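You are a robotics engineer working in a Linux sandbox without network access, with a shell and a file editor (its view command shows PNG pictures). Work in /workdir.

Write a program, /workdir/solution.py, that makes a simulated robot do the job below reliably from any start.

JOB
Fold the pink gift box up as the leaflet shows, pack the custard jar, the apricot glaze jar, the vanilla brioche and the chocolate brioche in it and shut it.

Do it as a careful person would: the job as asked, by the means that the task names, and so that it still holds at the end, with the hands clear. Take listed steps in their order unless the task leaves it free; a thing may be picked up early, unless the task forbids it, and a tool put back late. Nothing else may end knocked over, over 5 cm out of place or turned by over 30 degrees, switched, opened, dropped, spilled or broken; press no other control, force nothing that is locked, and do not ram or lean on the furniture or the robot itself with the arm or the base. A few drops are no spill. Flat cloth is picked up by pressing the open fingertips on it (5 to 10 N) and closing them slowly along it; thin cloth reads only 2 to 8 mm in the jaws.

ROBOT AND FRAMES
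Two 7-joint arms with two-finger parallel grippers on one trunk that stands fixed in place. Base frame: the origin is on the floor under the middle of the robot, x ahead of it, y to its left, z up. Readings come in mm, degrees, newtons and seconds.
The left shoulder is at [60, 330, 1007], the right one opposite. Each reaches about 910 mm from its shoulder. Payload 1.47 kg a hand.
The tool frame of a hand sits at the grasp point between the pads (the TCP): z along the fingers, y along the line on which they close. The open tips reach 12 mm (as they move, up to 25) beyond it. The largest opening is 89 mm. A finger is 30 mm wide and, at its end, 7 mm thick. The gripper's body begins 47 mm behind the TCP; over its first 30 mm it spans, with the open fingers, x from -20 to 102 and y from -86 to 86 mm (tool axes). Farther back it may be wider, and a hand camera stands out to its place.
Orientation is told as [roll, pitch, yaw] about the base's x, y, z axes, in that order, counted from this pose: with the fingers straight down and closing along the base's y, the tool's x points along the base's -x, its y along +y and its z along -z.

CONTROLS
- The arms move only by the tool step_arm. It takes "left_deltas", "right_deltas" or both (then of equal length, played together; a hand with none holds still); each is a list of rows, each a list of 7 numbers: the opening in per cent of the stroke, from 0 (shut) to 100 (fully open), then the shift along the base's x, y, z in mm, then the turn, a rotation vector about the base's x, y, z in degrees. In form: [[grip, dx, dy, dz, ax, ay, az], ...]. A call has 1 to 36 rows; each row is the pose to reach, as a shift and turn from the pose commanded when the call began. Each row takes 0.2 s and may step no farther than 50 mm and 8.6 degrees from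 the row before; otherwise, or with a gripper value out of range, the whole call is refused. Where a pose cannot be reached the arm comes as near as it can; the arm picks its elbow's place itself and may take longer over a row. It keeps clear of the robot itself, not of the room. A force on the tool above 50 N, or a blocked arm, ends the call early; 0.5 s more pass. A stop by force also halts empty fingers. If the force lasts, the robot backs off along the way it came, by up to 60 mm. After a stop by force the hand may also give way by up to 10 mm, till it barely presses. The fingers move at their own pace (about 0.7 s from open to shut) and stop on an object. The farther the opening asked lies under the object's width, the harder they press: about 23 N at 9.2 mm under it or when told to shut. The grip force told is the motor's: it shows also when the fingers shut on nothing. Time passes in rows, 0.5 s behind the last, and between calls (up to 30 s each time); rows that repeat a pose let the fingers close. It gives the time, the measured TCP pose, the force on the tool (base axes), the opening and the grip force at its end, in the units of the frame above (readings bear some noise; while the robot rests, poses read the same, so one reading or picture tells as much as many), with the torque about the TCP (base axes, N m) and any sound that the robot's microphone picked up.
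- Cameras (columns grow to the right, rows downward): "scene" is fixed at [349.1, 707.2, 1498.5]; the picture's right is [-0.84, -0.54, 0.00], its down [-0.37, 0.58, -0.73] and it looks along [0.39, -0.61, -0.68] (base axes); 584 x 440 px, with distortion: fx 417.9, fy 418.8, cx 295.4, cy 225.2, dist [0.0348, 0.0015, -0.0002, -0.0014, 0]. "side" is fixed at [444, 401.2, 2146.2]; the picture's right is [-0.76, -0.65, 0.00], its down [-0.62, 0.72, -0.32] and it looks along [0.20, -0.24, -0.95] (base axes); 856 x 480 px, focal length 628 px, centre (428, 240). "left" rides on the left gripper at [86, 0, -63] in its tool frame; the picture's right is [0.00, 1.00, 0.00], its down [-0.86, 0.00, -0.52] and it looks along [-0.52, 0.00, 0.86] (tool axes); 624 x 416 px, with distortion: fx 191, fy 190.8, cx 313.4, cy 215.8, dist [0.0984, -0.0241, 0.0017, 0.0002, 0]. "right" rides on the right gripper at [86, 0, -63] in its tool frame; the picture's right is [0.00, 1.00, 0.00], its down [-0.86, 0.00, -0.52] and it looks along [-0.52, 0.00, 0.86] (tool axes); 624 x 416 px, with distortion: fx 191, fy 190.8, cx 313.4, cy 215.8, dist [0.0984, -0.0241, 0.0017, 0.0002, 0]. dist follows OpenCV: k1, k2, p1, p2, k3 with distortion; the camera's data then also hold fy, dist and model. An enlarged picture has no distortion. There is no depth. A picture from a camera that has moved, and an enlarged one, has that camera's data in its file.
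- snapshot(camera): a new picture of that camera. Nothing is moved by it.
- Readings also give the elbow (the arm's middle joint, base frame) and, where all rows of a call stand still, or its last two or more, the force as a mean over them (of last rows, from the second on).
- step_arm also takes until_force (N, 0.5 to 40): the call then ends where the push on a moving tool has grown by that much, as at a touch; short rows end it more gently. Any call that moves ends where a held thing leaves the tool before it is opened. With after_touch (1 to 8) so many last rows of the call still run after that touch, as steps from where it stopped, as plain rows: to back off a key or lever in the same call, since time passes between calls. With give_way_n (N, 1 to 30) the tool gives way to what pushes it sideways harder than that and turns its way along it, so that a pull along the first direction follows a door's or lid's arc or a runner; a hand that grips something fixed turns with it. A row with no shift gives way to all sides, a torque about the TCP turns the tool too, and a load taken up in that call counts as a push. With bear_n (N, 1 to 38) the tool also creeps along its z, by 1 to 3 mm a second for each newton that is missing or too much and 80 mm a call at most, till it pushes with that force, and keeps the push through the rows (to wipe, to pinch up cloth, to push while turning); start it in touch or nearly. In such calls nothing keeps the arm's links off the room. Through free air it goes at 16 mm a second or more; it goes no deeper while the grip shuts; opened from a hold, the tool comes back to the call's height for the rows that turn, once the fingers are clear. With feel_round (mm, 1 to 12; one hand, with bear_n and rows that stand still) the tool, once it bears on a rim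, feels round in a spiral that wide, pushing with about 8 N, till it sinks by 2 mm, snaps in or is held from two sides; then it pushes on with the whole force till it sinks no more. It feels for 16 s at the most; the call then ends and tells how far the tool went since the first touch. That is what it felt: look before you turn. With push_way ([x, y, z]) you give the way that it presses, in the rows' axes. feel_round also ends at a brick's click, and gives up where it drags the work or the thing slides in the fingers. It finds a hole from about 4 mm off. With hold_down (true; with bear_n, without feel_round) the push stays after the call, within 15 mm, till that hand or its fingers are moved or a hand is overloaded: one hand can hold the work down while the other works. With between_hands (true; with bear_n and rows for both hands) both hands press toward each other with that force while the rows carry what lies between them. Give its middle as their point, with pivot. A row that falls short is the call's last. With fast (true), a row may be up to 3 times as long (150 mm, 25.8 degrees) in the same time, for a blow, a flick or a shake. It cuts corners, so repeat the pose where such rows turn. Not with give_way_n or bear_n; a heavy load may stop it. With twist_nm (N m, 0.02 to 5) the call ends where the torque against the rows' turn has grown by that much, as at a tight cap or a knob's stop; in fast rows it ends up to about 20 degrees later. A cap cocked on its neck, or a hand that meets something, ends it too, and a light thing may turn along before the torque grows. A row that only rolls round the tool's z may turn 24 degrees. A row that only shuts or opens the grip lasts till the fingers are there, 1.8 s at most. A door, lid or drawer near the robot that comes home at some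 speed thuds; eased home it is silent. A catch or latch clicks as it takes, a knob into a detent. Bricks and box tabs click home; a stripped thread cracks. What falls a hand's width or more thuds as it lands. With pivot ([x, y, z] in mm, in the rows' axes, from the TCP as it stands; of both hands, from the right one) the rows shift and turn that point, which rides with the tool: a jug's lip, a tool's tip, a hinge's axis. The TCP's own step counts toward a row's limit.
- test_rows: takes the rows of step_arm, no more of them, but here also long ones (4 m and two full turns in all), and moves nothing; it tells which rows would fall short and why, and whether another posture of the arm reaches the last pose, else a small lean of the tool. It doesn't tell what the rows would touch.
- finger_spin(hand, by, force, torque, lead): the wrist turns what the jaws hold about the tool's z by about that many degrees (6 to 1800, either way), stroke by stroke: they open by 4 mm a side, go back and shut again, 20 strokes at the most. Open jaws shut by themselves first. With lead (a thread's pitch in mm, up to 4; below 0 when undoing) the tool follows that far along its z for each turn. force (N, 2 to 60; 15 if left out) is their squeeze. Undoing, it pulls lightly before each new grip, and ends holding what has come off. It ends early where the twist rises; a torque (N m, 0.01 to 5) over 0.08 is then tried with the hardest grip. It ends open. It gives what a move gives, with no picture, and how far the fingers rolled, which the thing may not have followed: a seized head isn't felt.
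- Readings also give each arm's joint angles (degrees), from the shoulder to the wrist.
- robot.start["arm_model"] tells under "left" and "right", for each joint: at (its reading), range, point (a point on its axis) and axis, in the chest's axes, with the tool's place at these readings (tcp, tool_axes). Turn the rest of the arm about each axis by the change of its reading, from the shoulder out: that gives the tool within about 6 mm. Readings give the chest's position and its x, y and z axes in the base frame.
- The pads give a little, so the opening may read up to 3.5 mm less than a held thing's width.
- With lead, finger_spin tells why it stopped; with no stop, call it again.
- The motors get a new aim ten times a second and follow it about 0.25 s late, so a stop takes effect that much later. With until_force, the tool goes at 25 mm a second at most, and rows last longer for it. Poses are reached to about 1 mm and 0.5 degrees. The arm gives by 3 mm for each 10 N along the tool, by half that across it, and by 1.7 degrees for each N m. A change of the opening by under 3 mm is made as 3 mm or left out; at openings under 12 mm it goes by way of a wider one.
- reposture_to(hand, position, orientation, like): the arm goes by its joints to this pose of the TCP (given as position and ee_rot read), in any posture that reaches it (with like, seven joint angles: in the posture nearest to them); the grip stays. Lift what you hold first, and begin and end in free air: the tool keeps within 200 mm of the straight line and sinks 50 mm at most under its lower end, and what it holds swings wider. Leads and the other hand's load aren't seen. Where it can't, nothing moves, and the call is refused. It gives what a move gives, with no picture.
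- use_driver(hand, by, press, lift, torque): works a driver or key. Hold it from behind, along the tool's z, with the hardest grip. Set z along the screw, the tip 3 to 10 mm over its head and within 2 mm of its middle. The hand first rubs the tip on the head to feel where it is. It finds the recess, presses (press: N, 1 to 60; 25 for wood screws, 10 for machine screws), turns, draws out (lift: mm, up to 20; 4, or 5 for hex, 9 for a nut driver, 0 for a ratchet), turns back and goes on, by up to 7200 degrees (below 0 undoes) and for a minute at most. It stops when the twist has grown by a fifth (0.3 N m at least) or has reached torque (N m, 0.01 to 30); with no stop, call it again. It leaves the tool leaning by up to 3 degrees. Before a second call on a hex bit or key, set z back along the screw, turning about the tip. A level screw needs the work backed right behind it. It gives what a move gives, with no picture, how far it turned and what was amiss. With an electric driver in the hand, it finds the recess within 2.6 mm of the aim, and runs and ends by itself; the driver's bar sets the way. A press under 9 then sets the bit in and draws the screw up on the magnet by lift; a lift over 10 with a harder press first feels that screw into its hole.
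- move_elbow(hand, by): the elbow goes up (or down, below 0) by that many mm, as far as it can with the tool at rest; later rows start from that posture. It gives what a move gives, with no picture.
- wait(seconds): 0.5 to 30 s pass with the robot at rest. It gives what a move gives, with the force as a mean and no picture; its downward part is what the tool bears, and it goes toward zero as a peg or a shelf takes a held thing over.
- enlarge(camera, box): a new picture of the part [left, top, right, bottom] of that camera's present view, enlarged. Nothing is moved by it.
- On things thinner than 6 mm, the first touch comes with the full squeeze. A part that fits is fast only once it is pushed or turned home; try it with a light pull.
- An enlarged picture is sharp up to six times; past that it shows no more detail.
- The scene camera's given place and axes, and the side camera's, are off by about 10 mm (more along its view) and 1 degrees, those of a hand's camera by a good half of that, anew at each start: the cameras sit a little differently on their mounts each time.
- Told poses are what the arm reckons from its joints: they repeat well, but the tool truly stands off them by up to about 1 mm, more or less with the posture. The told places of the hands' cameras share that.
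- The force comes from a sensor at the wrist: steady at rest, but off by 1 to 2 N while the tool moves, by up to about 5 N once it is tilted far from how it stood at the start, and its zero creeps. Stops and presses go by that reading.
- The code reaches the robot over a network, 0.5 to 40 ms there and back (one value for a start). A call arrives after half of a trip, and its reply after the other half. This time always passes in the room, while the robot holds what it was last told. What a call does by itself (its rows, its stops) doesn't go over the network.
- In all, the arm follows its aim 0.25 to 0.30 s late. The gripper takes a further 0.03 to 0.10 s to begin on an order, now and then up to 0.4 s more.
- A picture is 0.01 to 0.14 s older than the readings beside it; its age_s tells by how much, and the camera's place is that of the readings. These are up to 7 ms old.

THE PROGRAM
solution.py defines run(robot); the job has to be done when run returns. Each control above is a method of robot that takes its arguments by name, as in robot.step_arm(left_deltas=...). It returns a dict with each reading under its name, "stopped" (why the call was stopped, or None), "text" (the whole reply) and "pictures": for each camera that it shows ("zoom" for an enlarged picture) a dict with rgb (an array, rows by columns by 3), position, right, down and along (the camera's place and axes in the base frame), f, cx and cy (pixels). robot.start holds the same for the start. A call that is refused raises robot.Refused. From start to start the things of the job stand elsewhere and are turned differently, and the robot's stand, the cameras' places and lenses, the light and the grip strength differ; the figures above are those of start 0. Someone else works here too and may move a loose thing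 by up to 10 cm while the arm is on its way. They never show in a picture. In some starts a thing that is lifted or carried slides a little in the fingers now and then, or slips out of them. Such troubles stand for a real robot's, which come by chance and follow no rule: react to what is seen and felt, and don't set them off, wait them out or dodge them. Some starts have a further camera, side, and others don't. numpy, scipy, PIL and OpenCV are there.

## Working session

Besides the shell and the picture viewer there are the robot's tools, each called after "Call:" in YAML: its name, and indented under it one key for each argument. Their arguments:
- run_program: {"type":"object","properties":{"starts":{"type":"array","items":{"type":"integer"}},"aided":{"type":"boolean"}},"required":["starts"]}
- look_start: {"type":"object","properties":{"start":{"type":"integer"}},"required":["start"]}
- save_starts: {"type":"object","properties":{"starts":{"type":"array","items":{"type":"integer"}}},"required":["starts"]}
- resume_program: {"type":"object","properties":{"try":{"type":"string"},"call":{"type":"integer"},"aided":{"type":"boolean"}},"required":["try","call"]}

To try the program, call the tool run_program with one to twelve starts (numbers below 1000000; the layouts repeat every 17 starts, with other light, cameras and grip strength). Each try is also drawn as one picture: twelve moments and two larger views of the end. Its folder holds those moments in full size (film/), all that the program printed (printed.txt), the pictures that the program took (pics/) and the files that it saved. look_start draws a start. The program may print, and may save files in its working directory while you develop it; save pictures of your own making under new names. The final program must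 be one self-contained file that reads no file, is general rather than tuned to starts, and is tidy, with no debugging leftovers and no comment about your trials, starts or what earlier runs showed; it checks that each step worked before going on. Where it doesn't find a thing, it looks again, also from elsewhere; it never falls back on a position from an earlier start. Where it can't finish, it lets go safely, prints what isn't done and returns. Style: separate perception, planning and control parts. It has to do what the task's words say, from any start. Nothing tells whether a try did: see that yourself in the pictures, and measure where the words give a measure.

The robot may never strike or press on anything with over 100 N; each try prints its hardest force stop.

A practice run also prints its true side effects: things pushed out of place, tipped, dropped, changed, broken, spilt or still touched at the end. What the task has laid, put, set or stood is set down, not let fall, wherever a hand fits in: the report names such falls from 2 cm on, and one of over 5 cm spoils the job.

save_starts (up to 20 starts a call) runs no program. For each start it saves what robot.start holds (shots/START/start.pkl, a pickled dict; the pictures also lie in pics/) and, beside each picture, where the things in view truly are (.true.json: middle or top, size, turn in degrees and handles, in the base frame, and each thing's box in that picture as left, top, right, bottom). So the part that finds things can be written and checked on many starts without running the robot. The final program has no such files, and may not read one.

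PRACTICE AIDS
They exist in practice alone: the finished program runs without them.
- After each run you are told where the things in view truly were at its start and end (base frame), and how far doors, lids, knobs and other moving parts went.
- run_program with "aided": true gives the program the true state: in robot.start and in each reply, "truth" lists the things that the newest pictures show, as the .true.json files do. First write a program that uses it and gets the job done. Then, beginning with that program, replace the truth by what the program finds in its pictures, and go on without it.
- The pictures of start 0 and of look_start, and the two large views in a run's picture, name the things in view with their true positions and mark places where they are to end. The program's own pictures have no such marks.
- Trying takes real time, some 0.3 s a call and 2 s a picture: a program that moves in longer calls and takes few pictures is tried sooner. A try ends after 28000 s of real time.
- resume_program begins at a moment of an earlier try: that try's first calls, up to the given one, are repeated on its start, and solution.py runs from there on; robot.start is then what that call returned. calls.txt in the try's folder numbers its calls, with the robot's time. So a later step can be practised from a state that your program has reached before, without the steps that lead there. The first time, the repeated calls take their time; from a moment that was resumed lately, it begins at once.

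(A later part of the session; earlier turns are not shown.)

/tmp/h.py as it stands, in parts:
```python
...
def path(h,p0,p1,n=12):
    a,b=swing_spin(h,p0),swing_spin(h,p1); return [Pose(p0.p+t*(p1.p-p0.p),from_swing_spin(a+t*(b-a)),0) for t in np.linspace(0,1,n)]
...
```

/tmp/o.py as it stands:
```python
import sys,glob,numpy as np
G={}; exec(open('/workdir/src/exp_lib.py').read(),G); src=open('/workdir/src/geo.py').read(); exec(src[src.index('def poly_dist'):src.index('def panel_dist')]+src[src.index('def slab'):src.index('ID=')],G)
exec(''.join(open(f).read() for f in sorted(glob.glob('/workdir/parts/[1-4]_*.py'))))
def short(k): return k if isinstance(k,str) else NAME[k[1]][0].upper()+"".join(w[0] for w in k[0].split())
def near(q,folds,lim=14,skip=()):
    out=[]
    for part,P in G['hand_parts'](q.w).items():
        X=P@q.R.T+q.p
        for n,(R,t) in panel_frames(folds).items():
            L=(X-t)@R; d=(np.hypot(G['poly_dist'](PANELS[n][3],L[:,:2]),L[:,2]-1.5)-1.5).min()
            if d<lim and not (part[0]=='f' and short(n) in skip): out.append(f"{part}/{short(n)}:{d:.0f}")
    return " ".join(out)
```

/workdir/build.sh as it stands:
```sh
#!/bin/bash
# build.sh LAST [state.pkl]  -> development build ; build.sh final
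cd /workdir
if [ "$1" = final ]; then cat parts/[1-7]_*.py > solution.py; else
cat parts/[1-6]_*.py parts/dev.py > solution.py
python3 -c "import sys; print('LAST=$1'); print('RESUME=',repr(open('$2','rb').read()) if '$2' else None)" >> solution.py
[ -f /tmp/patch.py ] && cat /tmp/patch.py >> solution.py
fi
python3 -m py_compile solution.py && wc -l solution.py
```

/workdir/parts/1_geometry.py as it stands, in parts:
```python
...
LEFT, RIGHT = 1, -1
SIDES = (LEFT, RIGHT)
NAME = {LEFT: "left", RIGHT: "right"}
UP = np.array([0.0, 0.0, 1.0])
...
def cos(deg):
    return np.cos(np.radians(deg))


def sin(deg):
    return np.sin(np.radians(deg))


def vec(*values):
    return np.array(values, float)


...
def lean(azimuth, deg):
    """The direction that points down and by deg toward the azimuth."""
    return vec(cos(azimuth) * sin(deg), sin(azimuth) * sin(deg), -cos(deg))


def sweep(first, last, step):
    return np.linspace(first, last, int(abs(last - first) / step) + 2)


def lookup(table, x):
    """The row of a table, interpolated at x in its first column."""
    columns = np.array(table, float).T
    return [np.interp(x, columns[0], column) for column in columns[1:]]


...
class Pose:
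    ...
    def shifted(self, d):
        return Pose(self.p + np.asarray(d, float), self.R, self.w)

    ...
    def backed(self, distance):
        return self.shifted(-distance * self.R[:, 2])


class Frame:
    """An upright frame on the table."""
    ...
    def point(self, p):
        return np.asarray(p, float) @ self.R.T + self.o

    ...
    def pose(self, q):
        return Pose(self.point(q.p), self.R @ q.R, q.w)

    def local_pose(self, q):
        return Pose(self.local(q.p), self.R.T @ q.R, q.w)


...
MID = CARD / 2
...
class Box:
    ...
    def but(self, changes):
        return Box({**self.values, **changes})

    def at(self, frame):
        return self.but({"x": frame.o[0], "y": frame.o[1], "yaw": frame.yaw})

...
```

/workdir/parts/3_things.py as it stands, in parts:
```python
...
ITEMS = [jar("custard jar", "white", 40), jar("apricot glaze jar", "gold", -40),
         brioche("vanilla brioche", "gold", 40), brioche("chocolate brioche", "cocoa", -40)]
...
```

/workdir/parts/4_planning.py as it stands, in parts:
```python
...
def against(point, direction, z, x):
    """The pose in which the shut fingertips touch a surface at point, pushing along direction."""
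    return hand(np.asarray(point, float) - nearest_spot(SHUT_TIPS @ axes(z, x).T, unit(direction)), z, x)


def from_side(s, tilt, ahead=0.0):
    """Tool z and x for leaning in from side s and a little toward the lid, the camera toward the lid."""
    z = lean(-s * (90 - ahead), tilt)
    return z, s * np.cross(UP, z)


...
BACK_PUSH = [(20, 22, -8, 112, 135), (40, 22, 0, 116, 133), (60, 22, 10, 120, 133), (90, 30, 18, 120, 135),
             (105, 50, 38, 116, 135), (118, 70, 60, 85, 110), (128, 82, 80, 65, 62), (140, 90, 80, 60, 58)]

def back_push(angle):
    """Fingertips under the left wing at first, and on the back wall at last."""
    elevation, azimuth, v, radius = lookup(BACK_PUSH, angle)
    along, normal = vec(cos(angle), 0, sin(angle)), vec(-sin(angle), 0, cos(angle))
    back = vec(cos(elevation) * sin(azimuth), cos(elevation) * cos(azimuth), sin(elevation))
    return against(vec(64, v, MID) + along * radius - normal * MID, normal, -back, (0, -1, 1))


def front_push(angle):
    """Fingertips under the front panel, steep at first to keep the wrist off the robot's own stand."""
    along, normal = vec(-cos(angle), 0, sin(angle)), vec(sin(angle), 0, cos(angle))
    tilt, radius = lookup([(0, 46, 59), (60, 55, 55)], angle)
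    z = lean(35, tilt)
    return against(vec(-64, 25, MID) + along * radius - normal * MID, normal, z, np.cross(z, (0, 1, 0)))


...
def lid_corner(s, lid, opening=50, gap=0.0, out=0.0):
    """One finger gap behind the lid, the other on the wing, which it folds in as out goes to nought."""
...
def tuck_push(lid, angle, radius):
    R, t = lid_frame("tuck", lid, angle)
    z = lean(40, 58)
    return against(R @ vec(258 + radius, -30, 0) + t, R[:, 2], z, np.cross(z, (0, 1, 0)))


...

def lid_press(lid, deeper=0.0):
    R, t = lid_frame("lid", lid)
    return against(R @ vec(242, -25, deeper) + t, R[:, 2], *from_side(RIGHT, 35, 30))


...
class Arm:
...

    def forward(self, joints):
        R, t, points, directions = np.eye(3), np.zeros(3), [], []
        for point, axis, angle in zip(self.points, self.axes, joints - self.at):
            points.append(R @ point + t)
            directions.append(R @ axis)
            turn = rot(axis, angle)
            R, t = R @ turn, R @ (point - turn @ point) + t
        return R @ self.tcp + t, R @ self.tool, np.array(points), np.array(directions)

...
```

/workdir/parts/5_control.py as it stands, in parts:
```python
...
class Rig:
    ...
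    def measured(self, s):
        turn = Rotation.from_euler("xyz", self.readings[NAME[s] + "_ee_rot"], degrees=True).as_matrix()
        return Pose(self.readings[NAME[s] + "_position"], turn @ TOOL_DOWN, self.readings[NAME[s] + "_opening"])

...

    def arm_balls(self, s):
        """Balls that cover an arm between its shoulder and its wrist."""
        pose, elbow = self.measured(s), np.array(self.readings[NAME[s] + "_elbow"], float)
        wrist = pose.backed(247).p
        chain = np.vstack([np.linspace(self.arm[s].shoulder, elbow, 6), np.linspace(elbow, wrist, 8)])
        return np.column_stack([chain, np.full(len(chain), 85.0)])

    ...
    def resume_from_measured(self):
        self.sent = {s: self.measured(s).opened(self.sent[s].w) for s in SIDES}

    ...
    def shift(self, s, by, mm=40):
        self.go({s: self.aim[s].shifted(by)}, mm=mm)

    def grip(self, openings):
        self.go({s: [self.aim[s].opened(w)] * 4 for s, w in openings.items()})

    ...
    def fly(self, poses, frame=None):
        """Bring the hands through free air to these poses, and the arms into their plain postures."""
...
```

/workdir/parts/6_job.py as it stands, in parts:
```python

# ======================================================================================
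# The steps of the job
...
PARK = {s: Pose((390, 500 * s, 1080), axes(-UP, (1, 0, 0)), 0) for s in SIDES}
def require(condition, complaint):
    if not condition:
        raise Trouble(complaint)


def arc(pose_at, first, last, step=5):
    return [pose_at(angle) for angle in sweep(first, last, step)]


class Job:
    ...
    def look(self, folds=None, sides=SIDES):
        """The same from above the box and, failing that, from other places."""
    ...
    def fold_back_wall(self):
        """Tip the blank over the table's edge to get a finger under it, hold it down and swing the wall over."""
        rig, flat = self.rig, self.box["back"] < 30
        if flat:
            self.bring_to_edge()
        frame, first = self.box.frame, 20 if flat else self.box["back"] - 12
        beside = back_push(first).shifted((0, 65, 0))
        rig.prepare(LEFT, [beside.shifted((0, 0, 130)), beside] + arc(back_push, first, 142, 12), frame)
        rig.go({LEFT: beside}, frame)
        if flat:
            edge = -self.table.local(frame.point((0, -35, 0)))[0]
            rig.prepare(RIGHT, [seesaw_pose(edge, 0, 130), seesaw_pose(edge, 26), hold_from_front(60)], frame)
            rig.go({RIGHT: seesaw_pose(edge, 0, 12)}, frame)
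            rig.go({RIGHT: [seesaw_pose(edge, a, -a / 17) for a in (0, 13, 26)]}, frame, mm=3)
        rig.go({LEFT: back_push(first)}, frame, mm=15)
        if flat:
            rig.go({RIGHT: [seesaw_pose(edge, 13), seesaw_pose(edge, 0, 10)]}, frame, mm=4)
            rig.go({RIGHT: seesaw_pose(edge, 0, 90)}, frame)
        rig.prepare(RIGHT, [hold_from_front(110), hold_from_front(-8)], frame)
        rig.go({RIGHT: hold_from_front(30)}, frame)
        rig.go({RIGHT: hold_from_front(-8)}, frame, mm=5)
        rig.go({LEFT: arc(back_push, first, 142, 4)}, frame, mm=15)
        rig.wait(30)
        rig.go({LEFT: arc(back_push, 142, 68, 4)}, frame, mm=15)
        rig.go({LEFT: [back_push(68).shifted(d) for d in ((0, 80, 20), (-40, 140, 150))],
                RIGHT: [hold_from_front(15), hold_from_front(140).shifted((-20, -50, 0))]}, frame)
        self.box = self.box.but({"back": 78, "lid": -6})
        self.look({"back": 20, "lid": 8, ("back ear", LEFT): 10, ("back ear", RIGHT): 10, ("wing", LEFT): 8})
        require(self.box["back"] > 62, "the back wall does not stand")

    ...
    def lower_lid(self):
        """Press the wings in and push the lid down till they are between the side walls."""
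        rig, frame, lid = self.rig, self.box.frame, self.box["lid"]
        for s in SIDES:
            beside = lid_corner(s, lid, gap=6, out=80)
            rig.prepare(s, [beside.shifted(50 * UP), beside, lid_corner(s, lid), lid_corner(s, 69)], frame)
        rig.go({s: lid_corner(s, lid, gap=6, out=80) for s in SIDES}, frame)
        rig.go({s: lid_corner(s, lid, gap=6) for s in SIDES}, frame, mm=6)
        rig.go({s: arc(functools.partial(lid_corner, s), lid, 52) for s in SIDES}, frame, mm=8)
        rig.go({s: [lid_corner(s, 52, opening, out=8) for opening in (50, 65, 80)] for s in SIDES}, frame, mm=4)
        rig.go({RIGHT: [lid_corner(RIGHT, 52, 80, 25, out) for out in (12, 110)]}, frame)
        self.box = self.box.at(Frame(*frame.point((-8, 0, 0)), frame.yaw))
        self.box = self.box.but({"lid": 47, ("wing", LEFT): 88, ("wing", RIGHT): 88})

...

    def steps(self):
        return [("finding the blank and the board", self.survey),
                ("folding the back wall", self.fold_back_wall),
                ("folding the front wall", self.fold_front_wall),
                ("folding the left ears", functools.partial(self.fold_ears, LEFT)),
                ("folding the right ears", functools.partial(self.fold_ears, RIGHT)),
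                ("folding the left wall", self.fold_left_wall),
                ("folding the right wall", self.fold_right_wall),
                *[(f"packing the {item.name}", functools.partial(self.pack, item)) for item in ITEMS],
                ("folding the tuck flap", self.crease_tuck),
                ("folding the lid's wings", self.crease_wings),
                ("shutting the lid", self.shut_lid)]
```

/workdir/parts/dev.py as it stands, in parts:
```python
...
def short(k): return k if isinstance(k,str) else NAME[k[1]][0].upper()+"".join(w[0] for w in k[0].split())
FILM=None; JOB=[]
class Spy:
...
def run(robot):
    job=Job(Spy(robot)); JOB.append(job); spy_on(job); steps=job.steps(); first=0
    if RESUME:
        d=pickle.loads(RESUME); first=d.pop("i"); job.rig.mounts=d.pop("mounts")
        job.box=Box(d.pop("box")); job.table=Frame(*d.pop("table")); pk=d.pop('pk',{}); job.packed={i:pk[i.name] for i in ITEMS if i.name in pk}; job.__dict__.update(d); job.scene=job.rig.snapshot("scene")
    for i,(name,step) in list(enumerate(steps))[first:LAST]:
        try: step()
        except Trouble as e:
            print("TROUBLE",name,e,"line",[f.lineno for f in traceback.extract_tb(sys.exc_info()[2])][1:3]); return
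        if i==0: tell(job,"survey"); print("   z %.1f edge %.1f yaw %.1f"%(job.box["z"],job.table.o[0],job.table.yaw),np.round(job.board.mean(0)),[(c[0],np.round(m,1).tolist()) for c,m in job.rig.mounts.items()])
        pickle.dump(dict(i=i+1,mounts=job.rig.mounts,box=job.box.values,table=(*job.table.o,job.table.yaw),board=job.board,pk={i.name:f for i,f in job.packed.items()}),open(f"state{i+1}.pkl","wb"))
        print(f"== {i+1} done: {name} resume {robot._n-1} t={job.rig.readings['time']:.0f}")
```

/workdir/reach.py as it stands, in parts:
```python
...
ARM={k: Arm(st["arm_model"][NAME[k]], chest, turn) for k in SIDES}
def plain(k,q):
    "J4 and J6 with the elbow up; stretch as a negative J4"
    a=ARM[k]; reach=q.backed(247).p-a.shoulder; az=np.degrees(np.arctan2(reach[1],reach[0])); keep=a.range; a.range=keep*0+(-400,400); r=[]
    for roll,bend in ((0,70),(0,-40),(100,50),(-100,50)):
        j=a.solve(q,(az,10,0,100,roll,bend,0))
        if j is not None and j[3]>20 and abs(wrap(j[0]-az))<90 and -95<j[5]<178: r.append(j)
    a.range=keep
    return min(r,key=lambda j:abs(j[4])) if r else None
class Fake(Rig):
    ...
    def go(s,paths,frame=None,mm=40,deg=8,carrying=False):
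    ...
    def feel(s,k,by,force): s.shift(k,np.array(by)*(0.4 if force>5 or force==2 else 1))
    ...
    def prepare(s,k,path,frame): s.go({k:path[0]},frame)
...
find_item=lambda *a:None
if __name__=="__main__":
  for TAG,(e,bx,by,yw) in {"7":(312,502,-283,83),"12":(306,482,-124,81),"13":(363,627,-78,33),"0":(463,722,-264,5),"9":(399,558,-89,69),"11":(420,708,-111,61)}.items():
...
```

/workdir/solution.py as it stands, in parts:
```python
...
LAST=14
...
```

```bash
cd /workdir; ls runs/074_start0/pics | head -50; python3 - <<'E'
import glob,os
from PIL import Image, ImageDraw
fs=sorted(f for f in glob.glob('runs/074_start0/pics/*zoom*.png'))
print(len(fs))
sel=[fs[i] for i in (3,4,5,7,9,10,11,12,14,16,17,19)]
W=480;H=360
m=Image.new('RGB',(4*W,3*H))
for i,f in enumerate(sel):
    im=Image.open(f).convert('RGB').resize((W,H)); ImageDraw.Draw(im).text((3,3),os.path.basename(f),fill=(255,255,0)); m.paste(im,((i%4)*W,(i//4)*H))
m.save('view/s.png')
E
```

```text
408_zoom.json
408_zoom.png
409_scene.json
409_scene.png
411_zoom.json
411_zoom.png
414_zoom.json
414_zoom.png
417_zoom.json
417_zoom.png
418_left.json
418_left.png
420_zoom.json
420_zoom.png
422_zoom.json
422_zoom.png
423_left.json
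423_left.png
425_zoom.json
425_zoom.png
426_left.json
426_left.png
428_zoom.json
428_zoom.png
430_zoom.json
430_zoom.png
431_left.json
431_left.png
432_right.json
432_right.png
433_zoom.json
433_zoom.png
435_zoom.json
435_zoom.png
437_zoom.json
437_zoom.png
439_zoom.json
439_zoom.png
441_zoom.json
441_zoom.png
443_zoom.json
443_zoom.png
445_zoom.json
445_zoom.png
447_zoom.json
447_zoom.png
448_left.json
448_left.png
450_zoom.json
450_zoom.png
23
```

View /workdir/view/s.png

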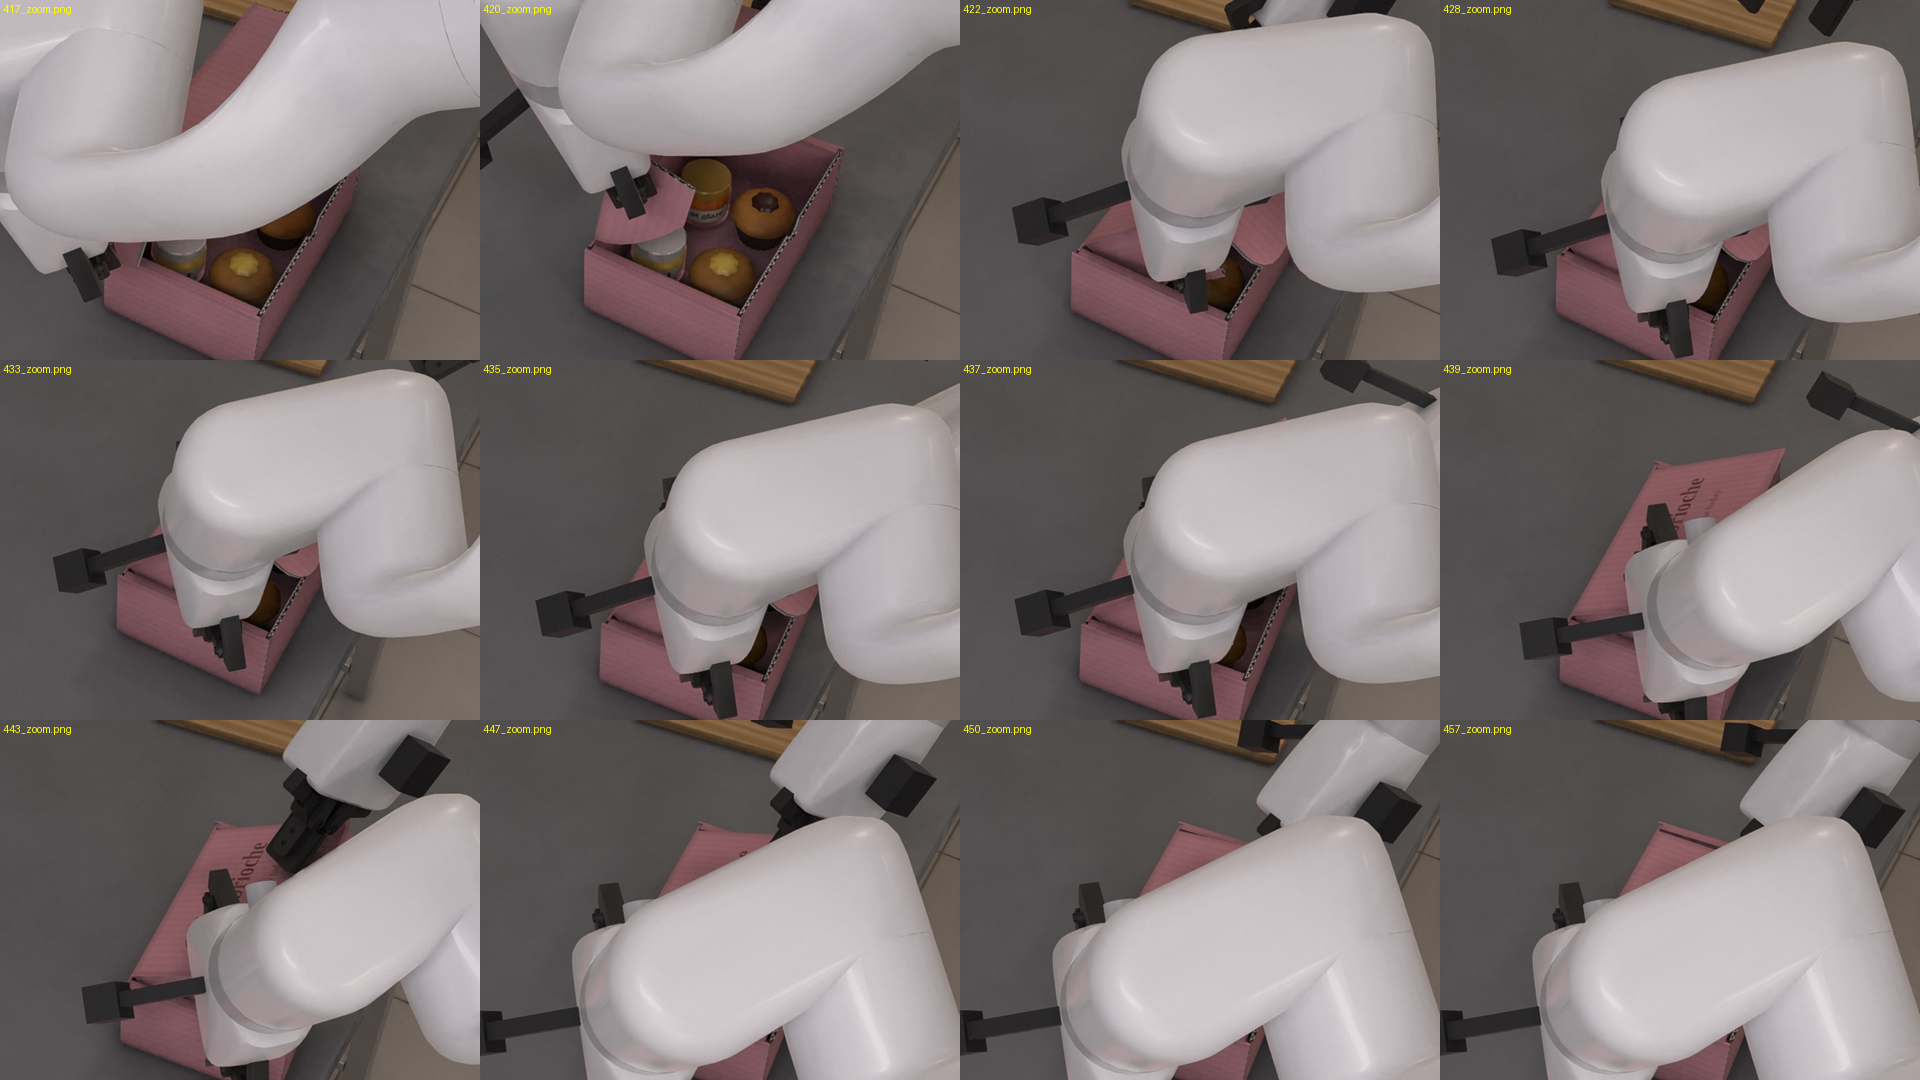

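```bash
cd /workdir; python3 - <<'E'
import re
p=open('parts/4_planning.py').read()
a=p.index('def lid_press'); b=p.index('# ======',a)
p=p[:a]+'''LID_HINGE = vec(64.6, 0, 71.5)


def lid_spot(lid, radius):
    return LID_HINGE + radius * vec(-sin(lid), 0, cos(lid))


def lid_press(lid):
    """The left hand's shut fingertips on the outside of the lid."""
    normal = vec(cos(lid), 0, sin(lid))
    return against(lid_spot(lid, 104) + (0, 12, 0) + MID * normal, -normal, *from_side(LEFT, 30, -10))


def lid_follower(pose):
    """For fingertips that bear on the half-shut lid in this pose: the lid's angle, and their pose at any other."""
    u, _, z = pose.p - lid_press(50).p + lid_spot(50, 104) - LID_HINGE
    lid, radius = np.degrees(np.arctan2(-u, z)), np.hypot(u, z)
    return lid, lambda angle: pose.shifted(lid_spot(angle, radius) - lid_spot(lid, radius))


'''+p[b:]
p=p.replace('''def back_push(angle):
    """Fingertips under the left wing at first, and on the back wall at last."""
    elevation, azimuth, v, radius = lookup(BACK_PUSH, angle)
''','''def back_push(angle, swing=0.0):
    """Fingertips under the left wing at first, the wrist swung toward the robot, and on the back wall at last."""
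    elevation, azimuth, v, radius = lookup(BACK_PUSH, angle)
    azimuth -= swing * np.interp(angle, [70, 105], [1, 0])
''')
p=p.replace('''    tilt, radius = lookup([(0, 46, 59), (60, 55, 55)], angle)
    z = lean(35, tilt)
''','''    tilt, azimuth, radius = lookup([(0, 44, 50, 60), (60, 44, 55, 56), (100, 36, 55, 55)], angle)
    z = lean(azimuth, tilt)
''').replace("Fingertips under the front panel, steep at first to keep the wrist off the robot's own stand.","Fingertips under the front panel, steep and from the right to keep the wrist off the robot's own stand.")
p=p.replace('''    def forward(self, joints):''','''    def span(self, pose):
        """How far the wrist is from the shoulder."""
        return np.linalg.norm(pose.backed(247).p - self.shoulder)

    def forward(self, joints):''')
open('parts/4_planning.py','w').write(p)

j=open('parts/6_job.py').read()
a=j.index('        rig.go({RIGHT: [lid_corner(RIGHT, 52, 80, 25, out) for out in (12, 110)]}, frame)'); b=j.index('    def steps(self)')
j=j[:a]+'''        rig.go({LEFT: [lid_corner(LEFT, 52, 80, 25, out) for out in (12, 60)]}, frame)
        # Pushing the lid has drawn the box forward.
        self.box = self.box.at(Frame(*frame.point((-13, 0, 0)), frame.yaw))
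        rig.go({LEFT: [lid_press(44).shifted((0, 60, 60)), lid_press(44).shifted(15 * UP)]}, self.box.frame)
        rig.shift(LEFT, -29 * UP, mm=4)
        rig.go({RIGHT: [lid_corner(RIGHT, 52, 80, 25, out) for out in (12, 110)]}, frame)
        self.box = self.box.but({"lid": 50, ("wing", LEFT): 88, ("wing", RIGHT): 88})

    def tuck_in(self):
        """Steer the tuck flap in behind the front wall while the left hand lowers the lid."""
        rig, frame = self.rig, self.box.frame
        lid, press = lid_follower(frame.local_pose(rig.aim[LEFT]))
        ready = tuck_push(50, 60, 38).shifted((-20, 0, 0))
        rig.go({LEFT: press(50), RIGHT: [ready.shifted((-20, -60, 40)), ready]}, frame)
        rig.go({RIGHT: arc(lambda a: tuck_push(50, a, 33), 60, 117, 8)}, frame, mm=8)
        steer = [tuck_push(a, *lookup([(50, 117, 33), (63, 117, 26), (69, 110, 23)], a)) for a in sweep(50, 69, 3)]
        rig.go({LEFT: arc(press, 50, 69, 3), RIGHT: steer}, frame, mm=5)
        rig.shift(RIGHT, frame.R @ (-40, -20, 20), mm=10)
        self.box = self.box.but({"lid": 69, "tuck": 97})

    def shut_lid(self):
        rig = self.rig
        self.lower_lid()
        self.look({"x": 10, "lid": 8, "tuck": 5}, [RIGHT])
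        self.tuck_in()
        self.look({"lid": 5, "tuck": 15}, [RIGHT])
        require(self.box["tuck"] > 88, "the tuck flap is not behind the front wall")
        lid, press = lid_follower(self.box.frame.local_pose(rig.aim[LEFT]))
        rig.go({LEFT: arc(press, lid, 84, 3)}, self.box.frame, mm=4)
        require(rig.feel(LEFT, -24 * UP, 15) is not None, "the lid does not come home")
        rig.shift(LEFT, 20 * UP, mm=5)
        rig.shift(LEFT, 100 * UP)
        self.box = self.box.but({"lid": 90, "tuck": 90})
        self.look({"lid": 10})
        require(self.box["lid"] > 82, "the lid does not stay shut")

'''+j[b:]
j=j.replace('"""Press the wings in and push the lid down till they are between the side walls."""','"""Press the wings in, push the lid down till they are between the side walls, and keep it there."""')
j=j.replace('''        beside = back_push(first).shifted((0, 65, 0))
        rig.prepare(LEFT, [beside.shifted((0, 0, 130)), beside] + arc(back_push, first, 142, 12), frame)
''','''        swing = np.clip((rig.arm[LEFT].span(frame.pose(back_push(45))) - 655) / 3.5, 0, 20)
        push = functools.partial(back_push, swing=swing)
        beside = back_push(first, 2 * swing).shifted((0, 60, 0))
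        rig.prepare(LEFT, [beside.shifted((-20, 0, 130)), beside] + arc(push, first, 142, 12), frame)
''').replace("rig.go({LEFT: back_push(first)}, frame, mm=15)","rig.go({LEFT: push(first)}, frame, mm=15)").replace("arc(back_push, first, 142, 4)","arc(push, first, 142, 4)").replace("arc(back_push, 142, 68, 4)","arc(push, 142, 68, 4)")
j=j.replace("[back_push(68).shifted(d) for d in ((0, 80, 20), (-40, 140, 150))]","[back_push(68, swing + 12).shifted(d) for d in ((0, 62, 15), (-60, 110, 150))]")
open('parts/6_job.py','w').write(j)
E
python3 dry.py 2 3 14; python3 reach.py 2 3 14
python3 - <<'E'
import glob,pickle,numpy as np,sys
sys.argv=['x']
exec(open('/workdir/reach.py').read().split('if __name__')[0])
for e,y in ((412,299),(425,305),(463,120),(478,130),(363,320)):
    f=Frame(e+80,y,740,0); sw=np.clip((ARM[1].span(f.pose(back_push(45)))-655)/3.5,0,20)
    qs=[back_push(20,2*sw).shifted((-20,60,130)),back_push(20,2*sw).shifted((0,60,0))]+[back_push(a,sw) for a in (20,40,60,75,90,105)]+[back_push(68,sw+12).shifted(d) for d in ((0,62,15),(-60,110,150))]
    print(e,y,"sw %.0f"%sw,[(int(ARM[1].span(f.pose(q))),None if plain(1,f.pose(q)) is None else int(plain(1,f.pose(q))[3])) for q in qs])
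print(ARM[1].range)
E
```

```text
2 folding the back wall
  rig.go({RIGHT: [seesaw_pose(edge, a, -a / 17) for a in (0, 13, 26)]},  r.f front:-1
  rig.go({RIGHT: [seesaw_pose(edge, 13), seesaw_pose(edge, 0, 10)]}, fra r.f front:-0
  rig.go({RIGHT: hold_from_front(-8)}, frame, mm=5)                      r.f table:-9 bottom:-1 front:6 | r.link table:7 bottom:6 front:4 | r.body front:-1
  rig.go({LEFT: [back_push(68, swing + 12).shifted(d) for d in ((0, 62,  r.f bottom:-1 table:-5 | r.body front:0
3 folding the front wall
  rig.go({LEFT: hold_from_left(0, 15)}, frame)                           l.cam Lw:1
  rig.go({LEFT: hold_from_left(0, -5), RIGHT: front_push(first)}, frame, l.f table:-5 bottom:-1 Lo:2 | l.cam Lbe:0 | r.f front:-1 | r.link front:-1 | r.body front:6 | l.body Lo:7
  rig.go({RIGHT: arc(front_push, first, 110, 4) + arc(front_push, 110, 5 r.f front:-1 | r.link front:-1 | r.body front:6
  rig.go({LEFT: [hold_from_left(0, 12), hold_from_left(35, 12)]}, frame) l.f bottom:1 table:4 | l.cam Lbe:7
  rig.go({LEFT: hold_from_left(35, -5)}, frame, mm=5)                    l.f bottom:-1 Lo:2 table:-5 | l.body Lo:7
  rig.go({LEFT: [hold_from_left(35, 15), hold_from_left(10, 150).shifted l.f bottom:-1 Lo:4 table:-1
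14 shutting the lid
  rig.go({s: lid_corner(s, lid, gap=6) for s in SIDES}, frame, mm=6)     l.f lid:6 Lw:-1 | r.f lid:6 Rw:-1
  rig.go({s: arc(functools.partial(lid_corner, s), lid, 52) for s in SID l.f lid:-1 tuck:-1 Lw:-1 | l.link lid:-1 tuck:-1 Lw:1 | l.body tuck:-1 | r.f tuck:-1 Rw:-1 lid:-1 | r.link lid:-1 tuck:-1 Rw:1 | r.body tuck:-1
  rig.go({s: [lid_corner(s, 52, opening, out=8) for opening in (50, 65,  l.link tuck:-1 | l.body tuck:-1 | r.link tuck:-1 | r.body tuck:-1
  rig.go({LEFT: [lid_corner(LEFT, 52, 80, 25, out) for out in (12, 60)]} l.link tuck:-1 lid:7 Lw:4 | l.body tuck:0 | l.f Lw:-1
  rig.go({LEFT: [lid_press(44).shifted((0, 60, 60)), lid_press(44).shift l.f Lw:-1 tuck:-1 | l.link tuck:-1 | l.body tuck:4
  rig.shift(LEFT, -29 * UP, mm=4)                                        l.f tuck:-1 | l.link tuck:-1 | l.body lid:0 tuck:-1 Lw:6
  rig.go({RIGHT: [lid_corner(RIGHT, 52, 80, 25, out) for out in (12, 110 r.link lid:-1 tuck:-1 Rw:-0 | r.body tuck:0 | r.f lid:-1 Rw:-1
  rig.go({LEFT: press(50), RIGHT: [ready.shifted((-20, -60, 40)), ready] l.f lid:-1
  rig.go({RIGHT: arc(lambda a: tuck_push(50, a, 33), 60, 117, 8)}, frame r.f tuck:-1 | r.link tuck:3
  rig.go({LEFT: arc(press, 50, 69, 3), RIGHT: steer}, frame, mm=5)       l.f lid:-1 | r.f front:4 tuck:-1 | r.link tuck:-1 | l.link lid:-1 | l.body lid:5
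  rig.shift(RIGHT, frame.R @ (-40, -20, 20), mm=10)                      r.f tuck:-1 | r.link tuck:5
  rig.go({LEFT: arc(press, lid, 84, 3)}, self.box.frame, mm=4)           l.f lid:-1 | l.link lid:3
  require(rig.feel(LEFT, -24 * UP, 15) is not None, "the lid does not co l.f lid:-1 | l.link lid:-1 | l.body lid:6
  rig.shift(LEFT, 20 * UP, mm=5)                                         l.f lid:-1 | l.link lid:4
  rig.shift(LEFT, 100 * UP)                                              l.f lid:-1
7 392,120,0 392,120,0 470,120,0 470,120,0 585,120,0 490,120,0
12 386,250,0 386,250,0 470,245,0 470,270,0 561,230,0 490,195,0
13 443,220,0 443,220,0 470,230,0 470,320,0 548,285,0 490,240,0
0 543,120,0 543,120,0 547,120,0 547,140,0 585,120,0 581,120,0
9 479,295,0 479,295,0 483,295,0 483,315,0 546,295,0 517,245,0
11 500,180,0 500,180,0 504,120,0 504,275,0 567,205,0 538,210,0
2 r self.rig.fly({s: LOOK[s] for s in sides}, above)             7:fold162
2 l rig.go({LEFT: [back_push(68, swing + 12).shifted(d) for d in 12:X 9:X
3 r self.rig.fly({s: LOOK[s] for s in sides}, above)             7:fold162
3 r rig.prepare(RIGHT, [before.shifted((30, -60, 150)), before]  7:fold158
14 r rig.go({LEFT: press(50), RIGHT: [ready.shifted((-20, -60, 40 7:fold163
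412 299 sw 14 [(579, 96), (610, 86), (637, 78), (648, 74), (656, 69), (645, 73), (639, 74), (620, 81), (637, 77), (633, None)]
425 305 sw 18 [(557, 101), (589, 92), (633, 79), (645, 75), (655, 70), (647, 73), (648, 70), (634, 76), (636, 78), (632, None)]
463 120 sw 9 [(584, 94), (617, 84), (639, 77), (647, 75), (653, 72), (640, 77), (630, 79), (633, 79), (613, 86), (587, 92)]
478 130 sw 13 [(559, 99), (594, 89), (634, 78), (643, 76), (650, 73), (641, 77), (640, 76), (649, 72), (611, 87), (586, 93)]
363 320 sw 5 [(630, 79), (660, 69), (644, 75), (652, 71), (657, 66), (639, 73), (618, 80), (583, 93), (645, 72), (643, None)]
[[-175.  175.]
 [-116.  118.]
 [-175.  175.]
 [  -3.  181.]
 [-175.  175.]
 [ -95.  178.]
 [-175.  175.]]
```

```bash
cd /workdir; sed -i 's/((0, 62, 15), (-60, 110, 150))/((0, 62, 15), (-55, 68, 110))/; s/back_push(45))) - 655) \/ 3.5, 0, 20)/back_push(45))) - 668) \/ 3.5, 0, 15)/' parts/6_job.py; python3 reach.py 2 | tail -3
python3 - <<'E'
exec(open('/tmp/o.py').read())
F={"front":89.5,"back":89.5,"tuck":79}
for s in SIDES: F.update({("outer",s):90,("top",s):90,("inner",s):90,("wing",s):88,("front ear",s):90,("back ear",s):90})
l0,pr=lid_follower(lid_press(44).shifted(-14*UP)); print(l0)
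for a in (44,50,69,84,90): print(a,near(pr(a),{**F,"lid":a},20))
F["lid"]=44
for q in [lid_corner(LEFT,52,80,25,o).shifted((13,0,0)) for o in (12,60)]+[lid_press(44).shifted(d) for d in((0,60,60),(0,0,15))]: print(np.round(q.p),near(q,F,20))
F={"front":0}
for a in (0,15,30,60,90,110,142):
    print(a,near(front_push(a),{"front":a,"back":78},12), "|", near(front_push(a),{"front":a+15,"back":78},1))
E
```

```text
9 479,295,0 479,295,0 483,295,0 483,315,0 546,295,0 517,245,0
11 500,180,0 500,180,0 504,120,0 504,275,0 567,205,0 538,210,0
2 r self.rig.fly({s: LOOK[s] for s in sides}, above)             7:fold162
50.0441435271413
44 f+/lid:-1 f+/tuck:19 f-/lid:-1 f-/tuck:20
50 f+/lid:-1 f-/lid:-1
69 f+/lid:-1 f-/lid:-1
84 f+/lid:-0 f-/lid:-1
90 f+/lid:-0 f-/lid:-1
[  9. 108. 138.] 
[  9. 156. 138.] 
[  9.  78. 229.] 
[  9.  18. 184.] f+/lid:9 f+/tuck:11 f-/lid:7 f-/tuck:11
0 f+/front:-1 f-/front:-1 link/front:10 | f+/front:0 f-/front:0
15 f+/front:-1 f-/front:-1 link/front:8 | 
30 f+/front:-1 f-/front:-1 link/front:7 | 
60 f+/front:0 f-/front:0 link/front:7 | 
90 f+/front:-1 f-/front:0 | 
110 f+/front:-1 f-/front:-0 | 
142 f+/front:-1 f-/front:2 | 
```

```bash
cd /workdir; python3 - <<'E'
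j=open('parts/6_job.py').read()
a=j.index('    def steps(self)')
j=j[:a]+'''    # ---- the whole job

    def let_go(self):
        """Set down or release what the hands hold, draw them back along their fingers and raise them."""
        rig = self.rig
        rig.resume_from_measured()
        rig.aim = dict(rig.sent)
        for s in sorted(SIDES, key=lambda s: rig.grips(s)):
            with contextlib.suppress(Trouble, rig.robot.Refused):
                if rig.grips(s):
                    if rig.measured(s).w > 30:
                        rig.feel(s, -200 * UP, 2)
                    rig.grip({s: rig.measured(s).w + 12})
            if self.box is not None and rig.aim[s].p[2] < self.box["z"] + 250:
                with contextlib.suppress(Trouble, rig.robot.Refused):
                    rig.go({s: rig.aim[s].backed(60)}, mm=15)
                with contextlib.suppress(Trouble, rig.robot.Refused):
                    rig.shift(s, (self.box["z"] + 270 - rig.aim[s].p[2]) * UP)

    def steps(self):
        """What each step is for, the step, and how to take stock before it is tried again."""
        def review(*panels):
            return functools.partial(self.look, {"lid": 8, **{panel: 35 for panel in panels}})

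        def side(s):
            return [(part, s) for part in ("outer", "top", "inner")]

        return [("finding the blank and the board", self.survey, functools.partial(self.rig.fly, PARK)),
                ("folding the back wall", self.fold_back_wall, review("back")),
                ("folding the front wall", self.fold_front_wall, review("front")),
                *[(f"folding the {NAME[s]} ears", functools.partial(self.fold_ears, s),
                   review("front", "back", ("front ear", s), ("back ear", s))) for s in SIDES],
                ("folding the left wall", self.fold_left_wall, review("front", "back", *side(LEFT))),
                ("folding the right wall", self.fold_right_wall, review(*side(RIGHT))),
                *[(f"packing the {item.name}", functools.partial(self.pack, item), self.look_into_box) for item in ITEMS],
                ("folding the tuck flap", self.crease_tuck, review("tuck")),
                ("folding the lid's wings", self.crease_wings, review(("wing", LEFT), ("wing", RIGHT))),
                ("shutting the lid", self.shut_lid, review("lid", "tuck"))]
'''
open('parts/6_job.py','w').write(j)
c=open('parts/5_control.py').read()
c=c.replace('''    def arm_balls(self, s):''','''    def grips(self, s):
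        """Whether something keeps the jaws from closing as far as they were told to."""
        return self.measured(s).w > self.sent[s].w + 1.5

    def arm_balls(self, s):''')
open('parts/5_control.py','w').write(c)
open('parts/7_run.py','w').write('''

def carry_out(job, purpose, step, review):
    """Try a step a few times, letting go and looking anew in between.  Tells whether it has worked."""
    for attempt in range(4):
        try:
            if attempt:
                review()
            step()
            return True
        except (Trouble, job.rig.robot.Refused) as trouble:
            print(f"Trouble in {purpose}: {trouble}")
            job.let_go()
    return False


def run(robot):
    job = Job(robot)
    steps = job.steps()
    while steps and carry_out(job, *steps[0]):
        steps.pop(0)
    with contextlib.suppress(Trouble, robot.Refused):
        job.rig.fly(PARK)
    print("Not done: " + ", ".join(step[0] for step in steps) if steps else "The box is folded, packed and shut.")
''')
d=open('parts/dev.py').read()
d=d.replace('''    for i,(name,step) in list(enumerate(steps))[first:LAST]:
        try: step()
        except Trouble as e:
            print("TROUBLE",name,e,"line",[f.lineno for f in traceback.extract_tb(sys.exc_info()[2])][1:3]); return
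''','''    lg=job.let_go
    def let_go():
        print("   TROUBLE at call",robot._n,"lines",[f.lineno for f in traceback.extract_tb(sys.exc_info()[2])][1:4])
        if not RETRY: raise KeyboardInterrupt
        lg()
    job.let_go=let_go
    for i,(name,step,review) in list(enumerate(steps))[first:LAST]:
        try:
            if not carry_out(job,name,step,review): return
        except KeyboardInterrupt: return
''').replace("FILM=None;","FILM=None; RETRY=False;")
open('parts/dev.py','w').write(d)
for f in ('dry.py','reach.py'):
    s=open(f).read().replace("(name,step) in list","(name,step,_) in list"); open(f,'w').write(s)
E
sed -i 's/cat parts\/\[1-6\]_\*.py parts\/dev.py/cat parts\/[1-7]_*.py parts\/dev.py/' build.sh
./build.sh 14 runs/073_start0/state13.pkl
```

```text
1922 solution.py
```

Call:
resume_program:
  try: "073_start0"
  call: 364
  aided: true

```text
start 0: the program ran to its end; ended at 837 s after 60 calls; force stops 0; side effects: none; picture: runs/075_start0/film.png
truly, at the start (base frame, mm): pink gift box middle [562.0, 131.0, 741.0], turned -84.0 degrees; custard jar middle [673.0, -223.0, 774.0], turned -175.0 degrees; pink gift box inside top [566.0, 132.0, 743.0], turned -84.0 degrees; apricot glaze jar middle [771.0, -304.0, 774.0], turned -175.0 degrees; vanilla brioche middle [762.0, -215.0, 774.0], turned 5.0 degrees; chocolate brioche middle [681.0, -313.0, 774.0], turned 5.0 degrees; pink gift box front wall middle [463.0, 121.0, 741.0], turned to 0.0 degrees (shut 90.0, open 0.0); pink gift box right front ear middle [477.0, -7.0, 741.0], turned to 0.0 degrees (shut 90.0, open 0.0); pink gift box left front ear middle [451.0, 249.0, 741.0], turned to -0.0 degrees (shut 90.0, open 0.0); pink gift box right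 outer wall middle [576.0, -7.0, 741.0], turned to 0.0 degrees (shut 90.0, open 0.0); pink gift box left outer wall middle [548.0, 270.0, 741.0], turned to 0.0 degrees (shut 90.0, open 0.0); pink gift box right wall top middle [580.0, -46.0, 741.0], turned to 0.0 degrees (shut 90.0, open 0.0); pink gift box back wall middle [661.0, 141.0, 741.0], turned to -0.0 degrees (shut 90.0, open 0.0); pink gift box left wall top middle [544.0, 308.0, 741.0], turned to 0.0 degrees (shut 90.0, open 0.0); pink gift box right inner wall middle [584.0, -84.0, 741.0], turned to 0.0 degrees (shut 90.0, open 0.0); pink gift box right back ear middle [673.0, 13.0, 741.0], turned to 0.0 degrees (shut 90.0, open 0.0)
truly, at the end (base frame, mm): pink gift box middle [572.0, 118.0, 741.0], turned -89.0 degrees; pink gift box inside top [576.0, 118.0, 743.0], turned -89.0 degrees; chocolate brioche middle [548.0, 76.0, 765.0], turned 6.0 degrees; pink gift box left wall top middle [569.0, 218.0, 812.0], turned to 92.1 degrees (shut 90.0, open 0.0); pink gift box right wall top middle [574.0, 17.0, 812.0], turned to 90.5 degrees (shut 90.0, open 0.0); pink gift box left front ear middle [533.0, 217.0, 776.0], turned to 89.6 degrees (shut 90.0, open 0.0); pink gift box left lid wing middle [570.0, 210.0, 783.0], turned to 89.2 degrees (shut 90.0, open 0.0); pink gift box lid middle [572.0, 118.0, 810.0], turned to 91.5 degrees (shut 90.0, open 0.0); pink gift box left outer wall middle [569.0, 221.0, 777.0], turned to 89.6 degrees (shut 90.0, open 0.0); pink gift box left inner wall middle [569.0, 214.0, 777.0], turned to 87.4 degrees (shut 90.0, open 0.0); pink gift box right lid wing middle [575.0, 25.0, 783.0], turned to 89.2 degrees (shut 90.0, open 0.0); pink gift box right outer wall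 middle [574.0, 14.0, 777.0], turned to 89.6 degrees (shut 90.0, open 0.0); pink gift box right inner wall middle [574.0, 21.0, 777.0], turned to 89.0 degrees (shut 90.0, open 0.0); pink gift box front wall middle [507.0, 116.0, 777.0], turned to 89.3 degrees (shut 90.0, open 0.0); pink gift box tuck flap middle [510.0, 116.0, 776.0], turned to 88.1 degrees (shut 90.0, open 0.0); pink gift box back wall middle [635.0, 119.0, 777.0], turned to 90.6 degrees (shut 90.0, open 0.0)
truly, parts that move: pink gift box front wall turns from 90 (shut) to 0 (open) degrees: 0 at the start, 0 to 90.2 on the way, 89.3 at the end; pink gift box right front ear turns from 90 (shut) to 0 (open) degrees: 0 at the start, 0 to 89.6 on the way, 89.6 at the end; pink gift box left front ear turns from 90 (shut) to 0 (open) degrees: -0 at the start, -0 to 89.6 on the way, 89.6 at the end; pink gift box right outer wall turns from 90 (shut) to 0 (open) degrees: 0 at the start, 0 to 89.6 on the way, 89.6 at the end; pink gift box left outer wall turns from 90 (shut) to 0 (open) degrees: 0 at the start, 0 to 89.6 on the way, 89.6 at the end; pink gift box right wall top turns from 90 (shut) to 0 (open) degrees: 0 at the start, 0 to 90.5 on the way, 90.5 at the end; pink gift box back wall turns from 90 (shut) to 0 (open) degrees: -0 at the start, -0 to 91.1 on the way, 90.6 at the end; pink gift box left wall top turns from 90 (shut) to 0 (open) degrees: 0 at the start, 0 to 92.1 on the way, 92.1 at the end
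   f0 step L1742 box583,118,1 lid=10 tuck=79 Lw=36 Rw=37 [0 0 1] [0 0 0] 50 79 965.5 1020.4
   f1 step L1742 box583,118,1 lid=10 tuck=79 Lw=36 Rw=37 [0 0 0] [0 0 0] 50 50 965.3 966.2
   f2 step L1743 box583,118,1 lid=10 tuck=79 Lw=36 Rw=37 [0 0 0] [ 0  0 -1] 50 50 914.9 914.8
   f3 step L1744 box583,118,1 lid=9 tuck=79 Lw=101 Rw=95 [0 3 1] [-1 -3  0] 50 50 916.2 915.9
   f4 step L1745 box575,117,1 lid=46 tuck=79 Lw=101 Rw=96 [0 2 1] [ 1 -2  1] 50 50 871.7 871.9
   f5 step L1746 box572,117,1 lid=44 tuck=79 Lw=88 Rw=88 [ 2 -1  2] [0 0 1] 80 80 858.4 858.7
   f6 step L1747 box571,117,1 lid=44 tuck=79 Lw=88 Rw=88 [0 0 0] [1 0 1] 79 80 877.9 858.9
   f7 step L1750 box570,117,0 lid=43 tuck=79 Lw=88 Rw=88 [0 0 0] [1 0 1] 0 80 924.0 858.8
   f8 step L1751 box570,117,0 lid=48 tuck=79 Lw=88 Rw=88 [1 0 3] [0 0 0] 0 79 896.3 858.3
   f9 step L1752 box570,117,0 lid=48 tuck=79 Lw=88 Rw=88 [2 1 2] [0 0 0] 0 79 895.7 877.5
   f10 step L1334 box570,117,0 lid=48 tuck=79 Lw=88 Rw=88 [1 0 2] [0 0 0] 0 79 895.4 1019.9
  see #29 box 567.9,115.3,0.5 ag0.75/478 err(-2.1,-1.7,0.5) lid=53/48 tuck=82/79 (Li=90/87)
   f11 step L1760 box569,117,1 lid=49 tuck=79 Lw=88 Rw=88 [0 0 2] [0 0 0] 0 0 894.1 905.2
   f12 step L1761 box572,117,1 lid=50 tuck=113 Lw=88 Rw=88 [0 0 1] [-2  0  2] 0 0 894.3 865.8
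   f13 step L1763 box572,117,2 lid=68 tuck=105 Lw=89 Rw=89 [ 2 -1  4] [-2  1 -1] 0 0 869.4 837.8
   f14 step L1764 box572,118,1 lid=69 tuck=104 Lw=89 Rw=89 [ 1 -1  3] [0 0 0] 0 0 868.2 857.4
   f15 step L1334 box572,118,1 lid=69 tuck=104 Lw=89 Rw=89 [0 0 3] [0 0 0] 0 79 867.8 1020.1
   f16 repo L1334 box572,118,1 lid=69 tuck=104 Lw=89 Rw=89 [0 0 2] [0 0 0] 0 79 867.7 1019.9
  see #44 box 570.0,115.5,1.5 ag0.74/444 err(-2.0,-2.5,0.5) lid=73/69 tuck=104/104 (Li=90/87)
   f17 step L1775 box572,118,1 lid=83 tuck=96 Lw=89 Rw=89 [1 1 3] [0 0 0] 0 79 845.8 1019.9
   f18 step L1776 box572,118,1 lid=92 tuck=88 Lw=89 [-1  1  4] [0 0 0] 0 79 834.1 1019.9
   f19 step L1777 box572,118,1 lid=92 tuck=88 Lw=89 [0 0 0] [0 0 0] 0 79 853.5 1019.9
   f20 step L1778 box572,118,1 lid=92 tuck=88 Lw=89 [0 0 0] [0 0 0] 0 79 952.9 1019.9
   f21 step L1334 box572,118,1 lid=92 Lw=89 Rw=89 [0 0 1] [0 0 0] 88 79 1028.8 1020.0
  see #61 box 573.0,116.3,1.2 ag0.94/564 err(1.0,-1.7,0.2) lid=90/92 (Li=90/87)
== 14 done: shutting the lid resume 60 t=836
```

```bash
cd /workdir; sed -i 's/rig.feel(LEFT, -24 \* UP, 15)/rig.feel(LEFT, -24 * UP, 10)/' parts/6_job.py; ls runs/075_start0/pics | grep -v json | tr '\n' ' '; cat /tmp/ld.py; grep -n "snapshot\|enlarge" runs/075_start0/calls.txt | head -0; sed -n '393,398p' runs/075_start0/calls.txt | cut -c1-150
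```

```text
409_zoom.png 410_scene.png 412_zoom.png 415_zoom.png 418_zoom.png 420_zoom.png 422_zoom.png 424_zoom.png 426_zoom.png 428_zoom.png 430_zoom.png 432_zoom.png 434_zoom.png 435_left.png 436_right.png 437_zoom.png 439_zoom.png 441_zoom.png 443_zoom.png 445_zoom.png 448_zoom.png 450_zoom.png 451_left.png 452_right.png 453_zoom.png 455_zoom.png 457_zoom.png 458_left.png 460_zoom.png 461_left.png 463_zoom.png 464_left.png 466_zoom.png 467_left.png 468_left.png 469_right.png 470_zoom.png exec(open('/workdir/solution.py').read())
import glob,json,os
from PIL import Image
def load(run,pat):
    out=[]
    for f in sorted(glob.glob(f'/workdir/runs/{run}/pics/{pat}.png')):
        d=json.load(open(f[:-4]+'.json')); d['rgb']=np.array(Image.open(f).convert('RGB')); n=os.path.basename(f)[4:-4]
        out.append((os.path.basename(f)[:-4],n,d))
    return out
393 808.2 s step_arm
394 808.2 s enlarge
395 811.2 s step_arm
396 811.2 s enlarge
397 813.3 s step_arm
398 813.3 s enlarge
```

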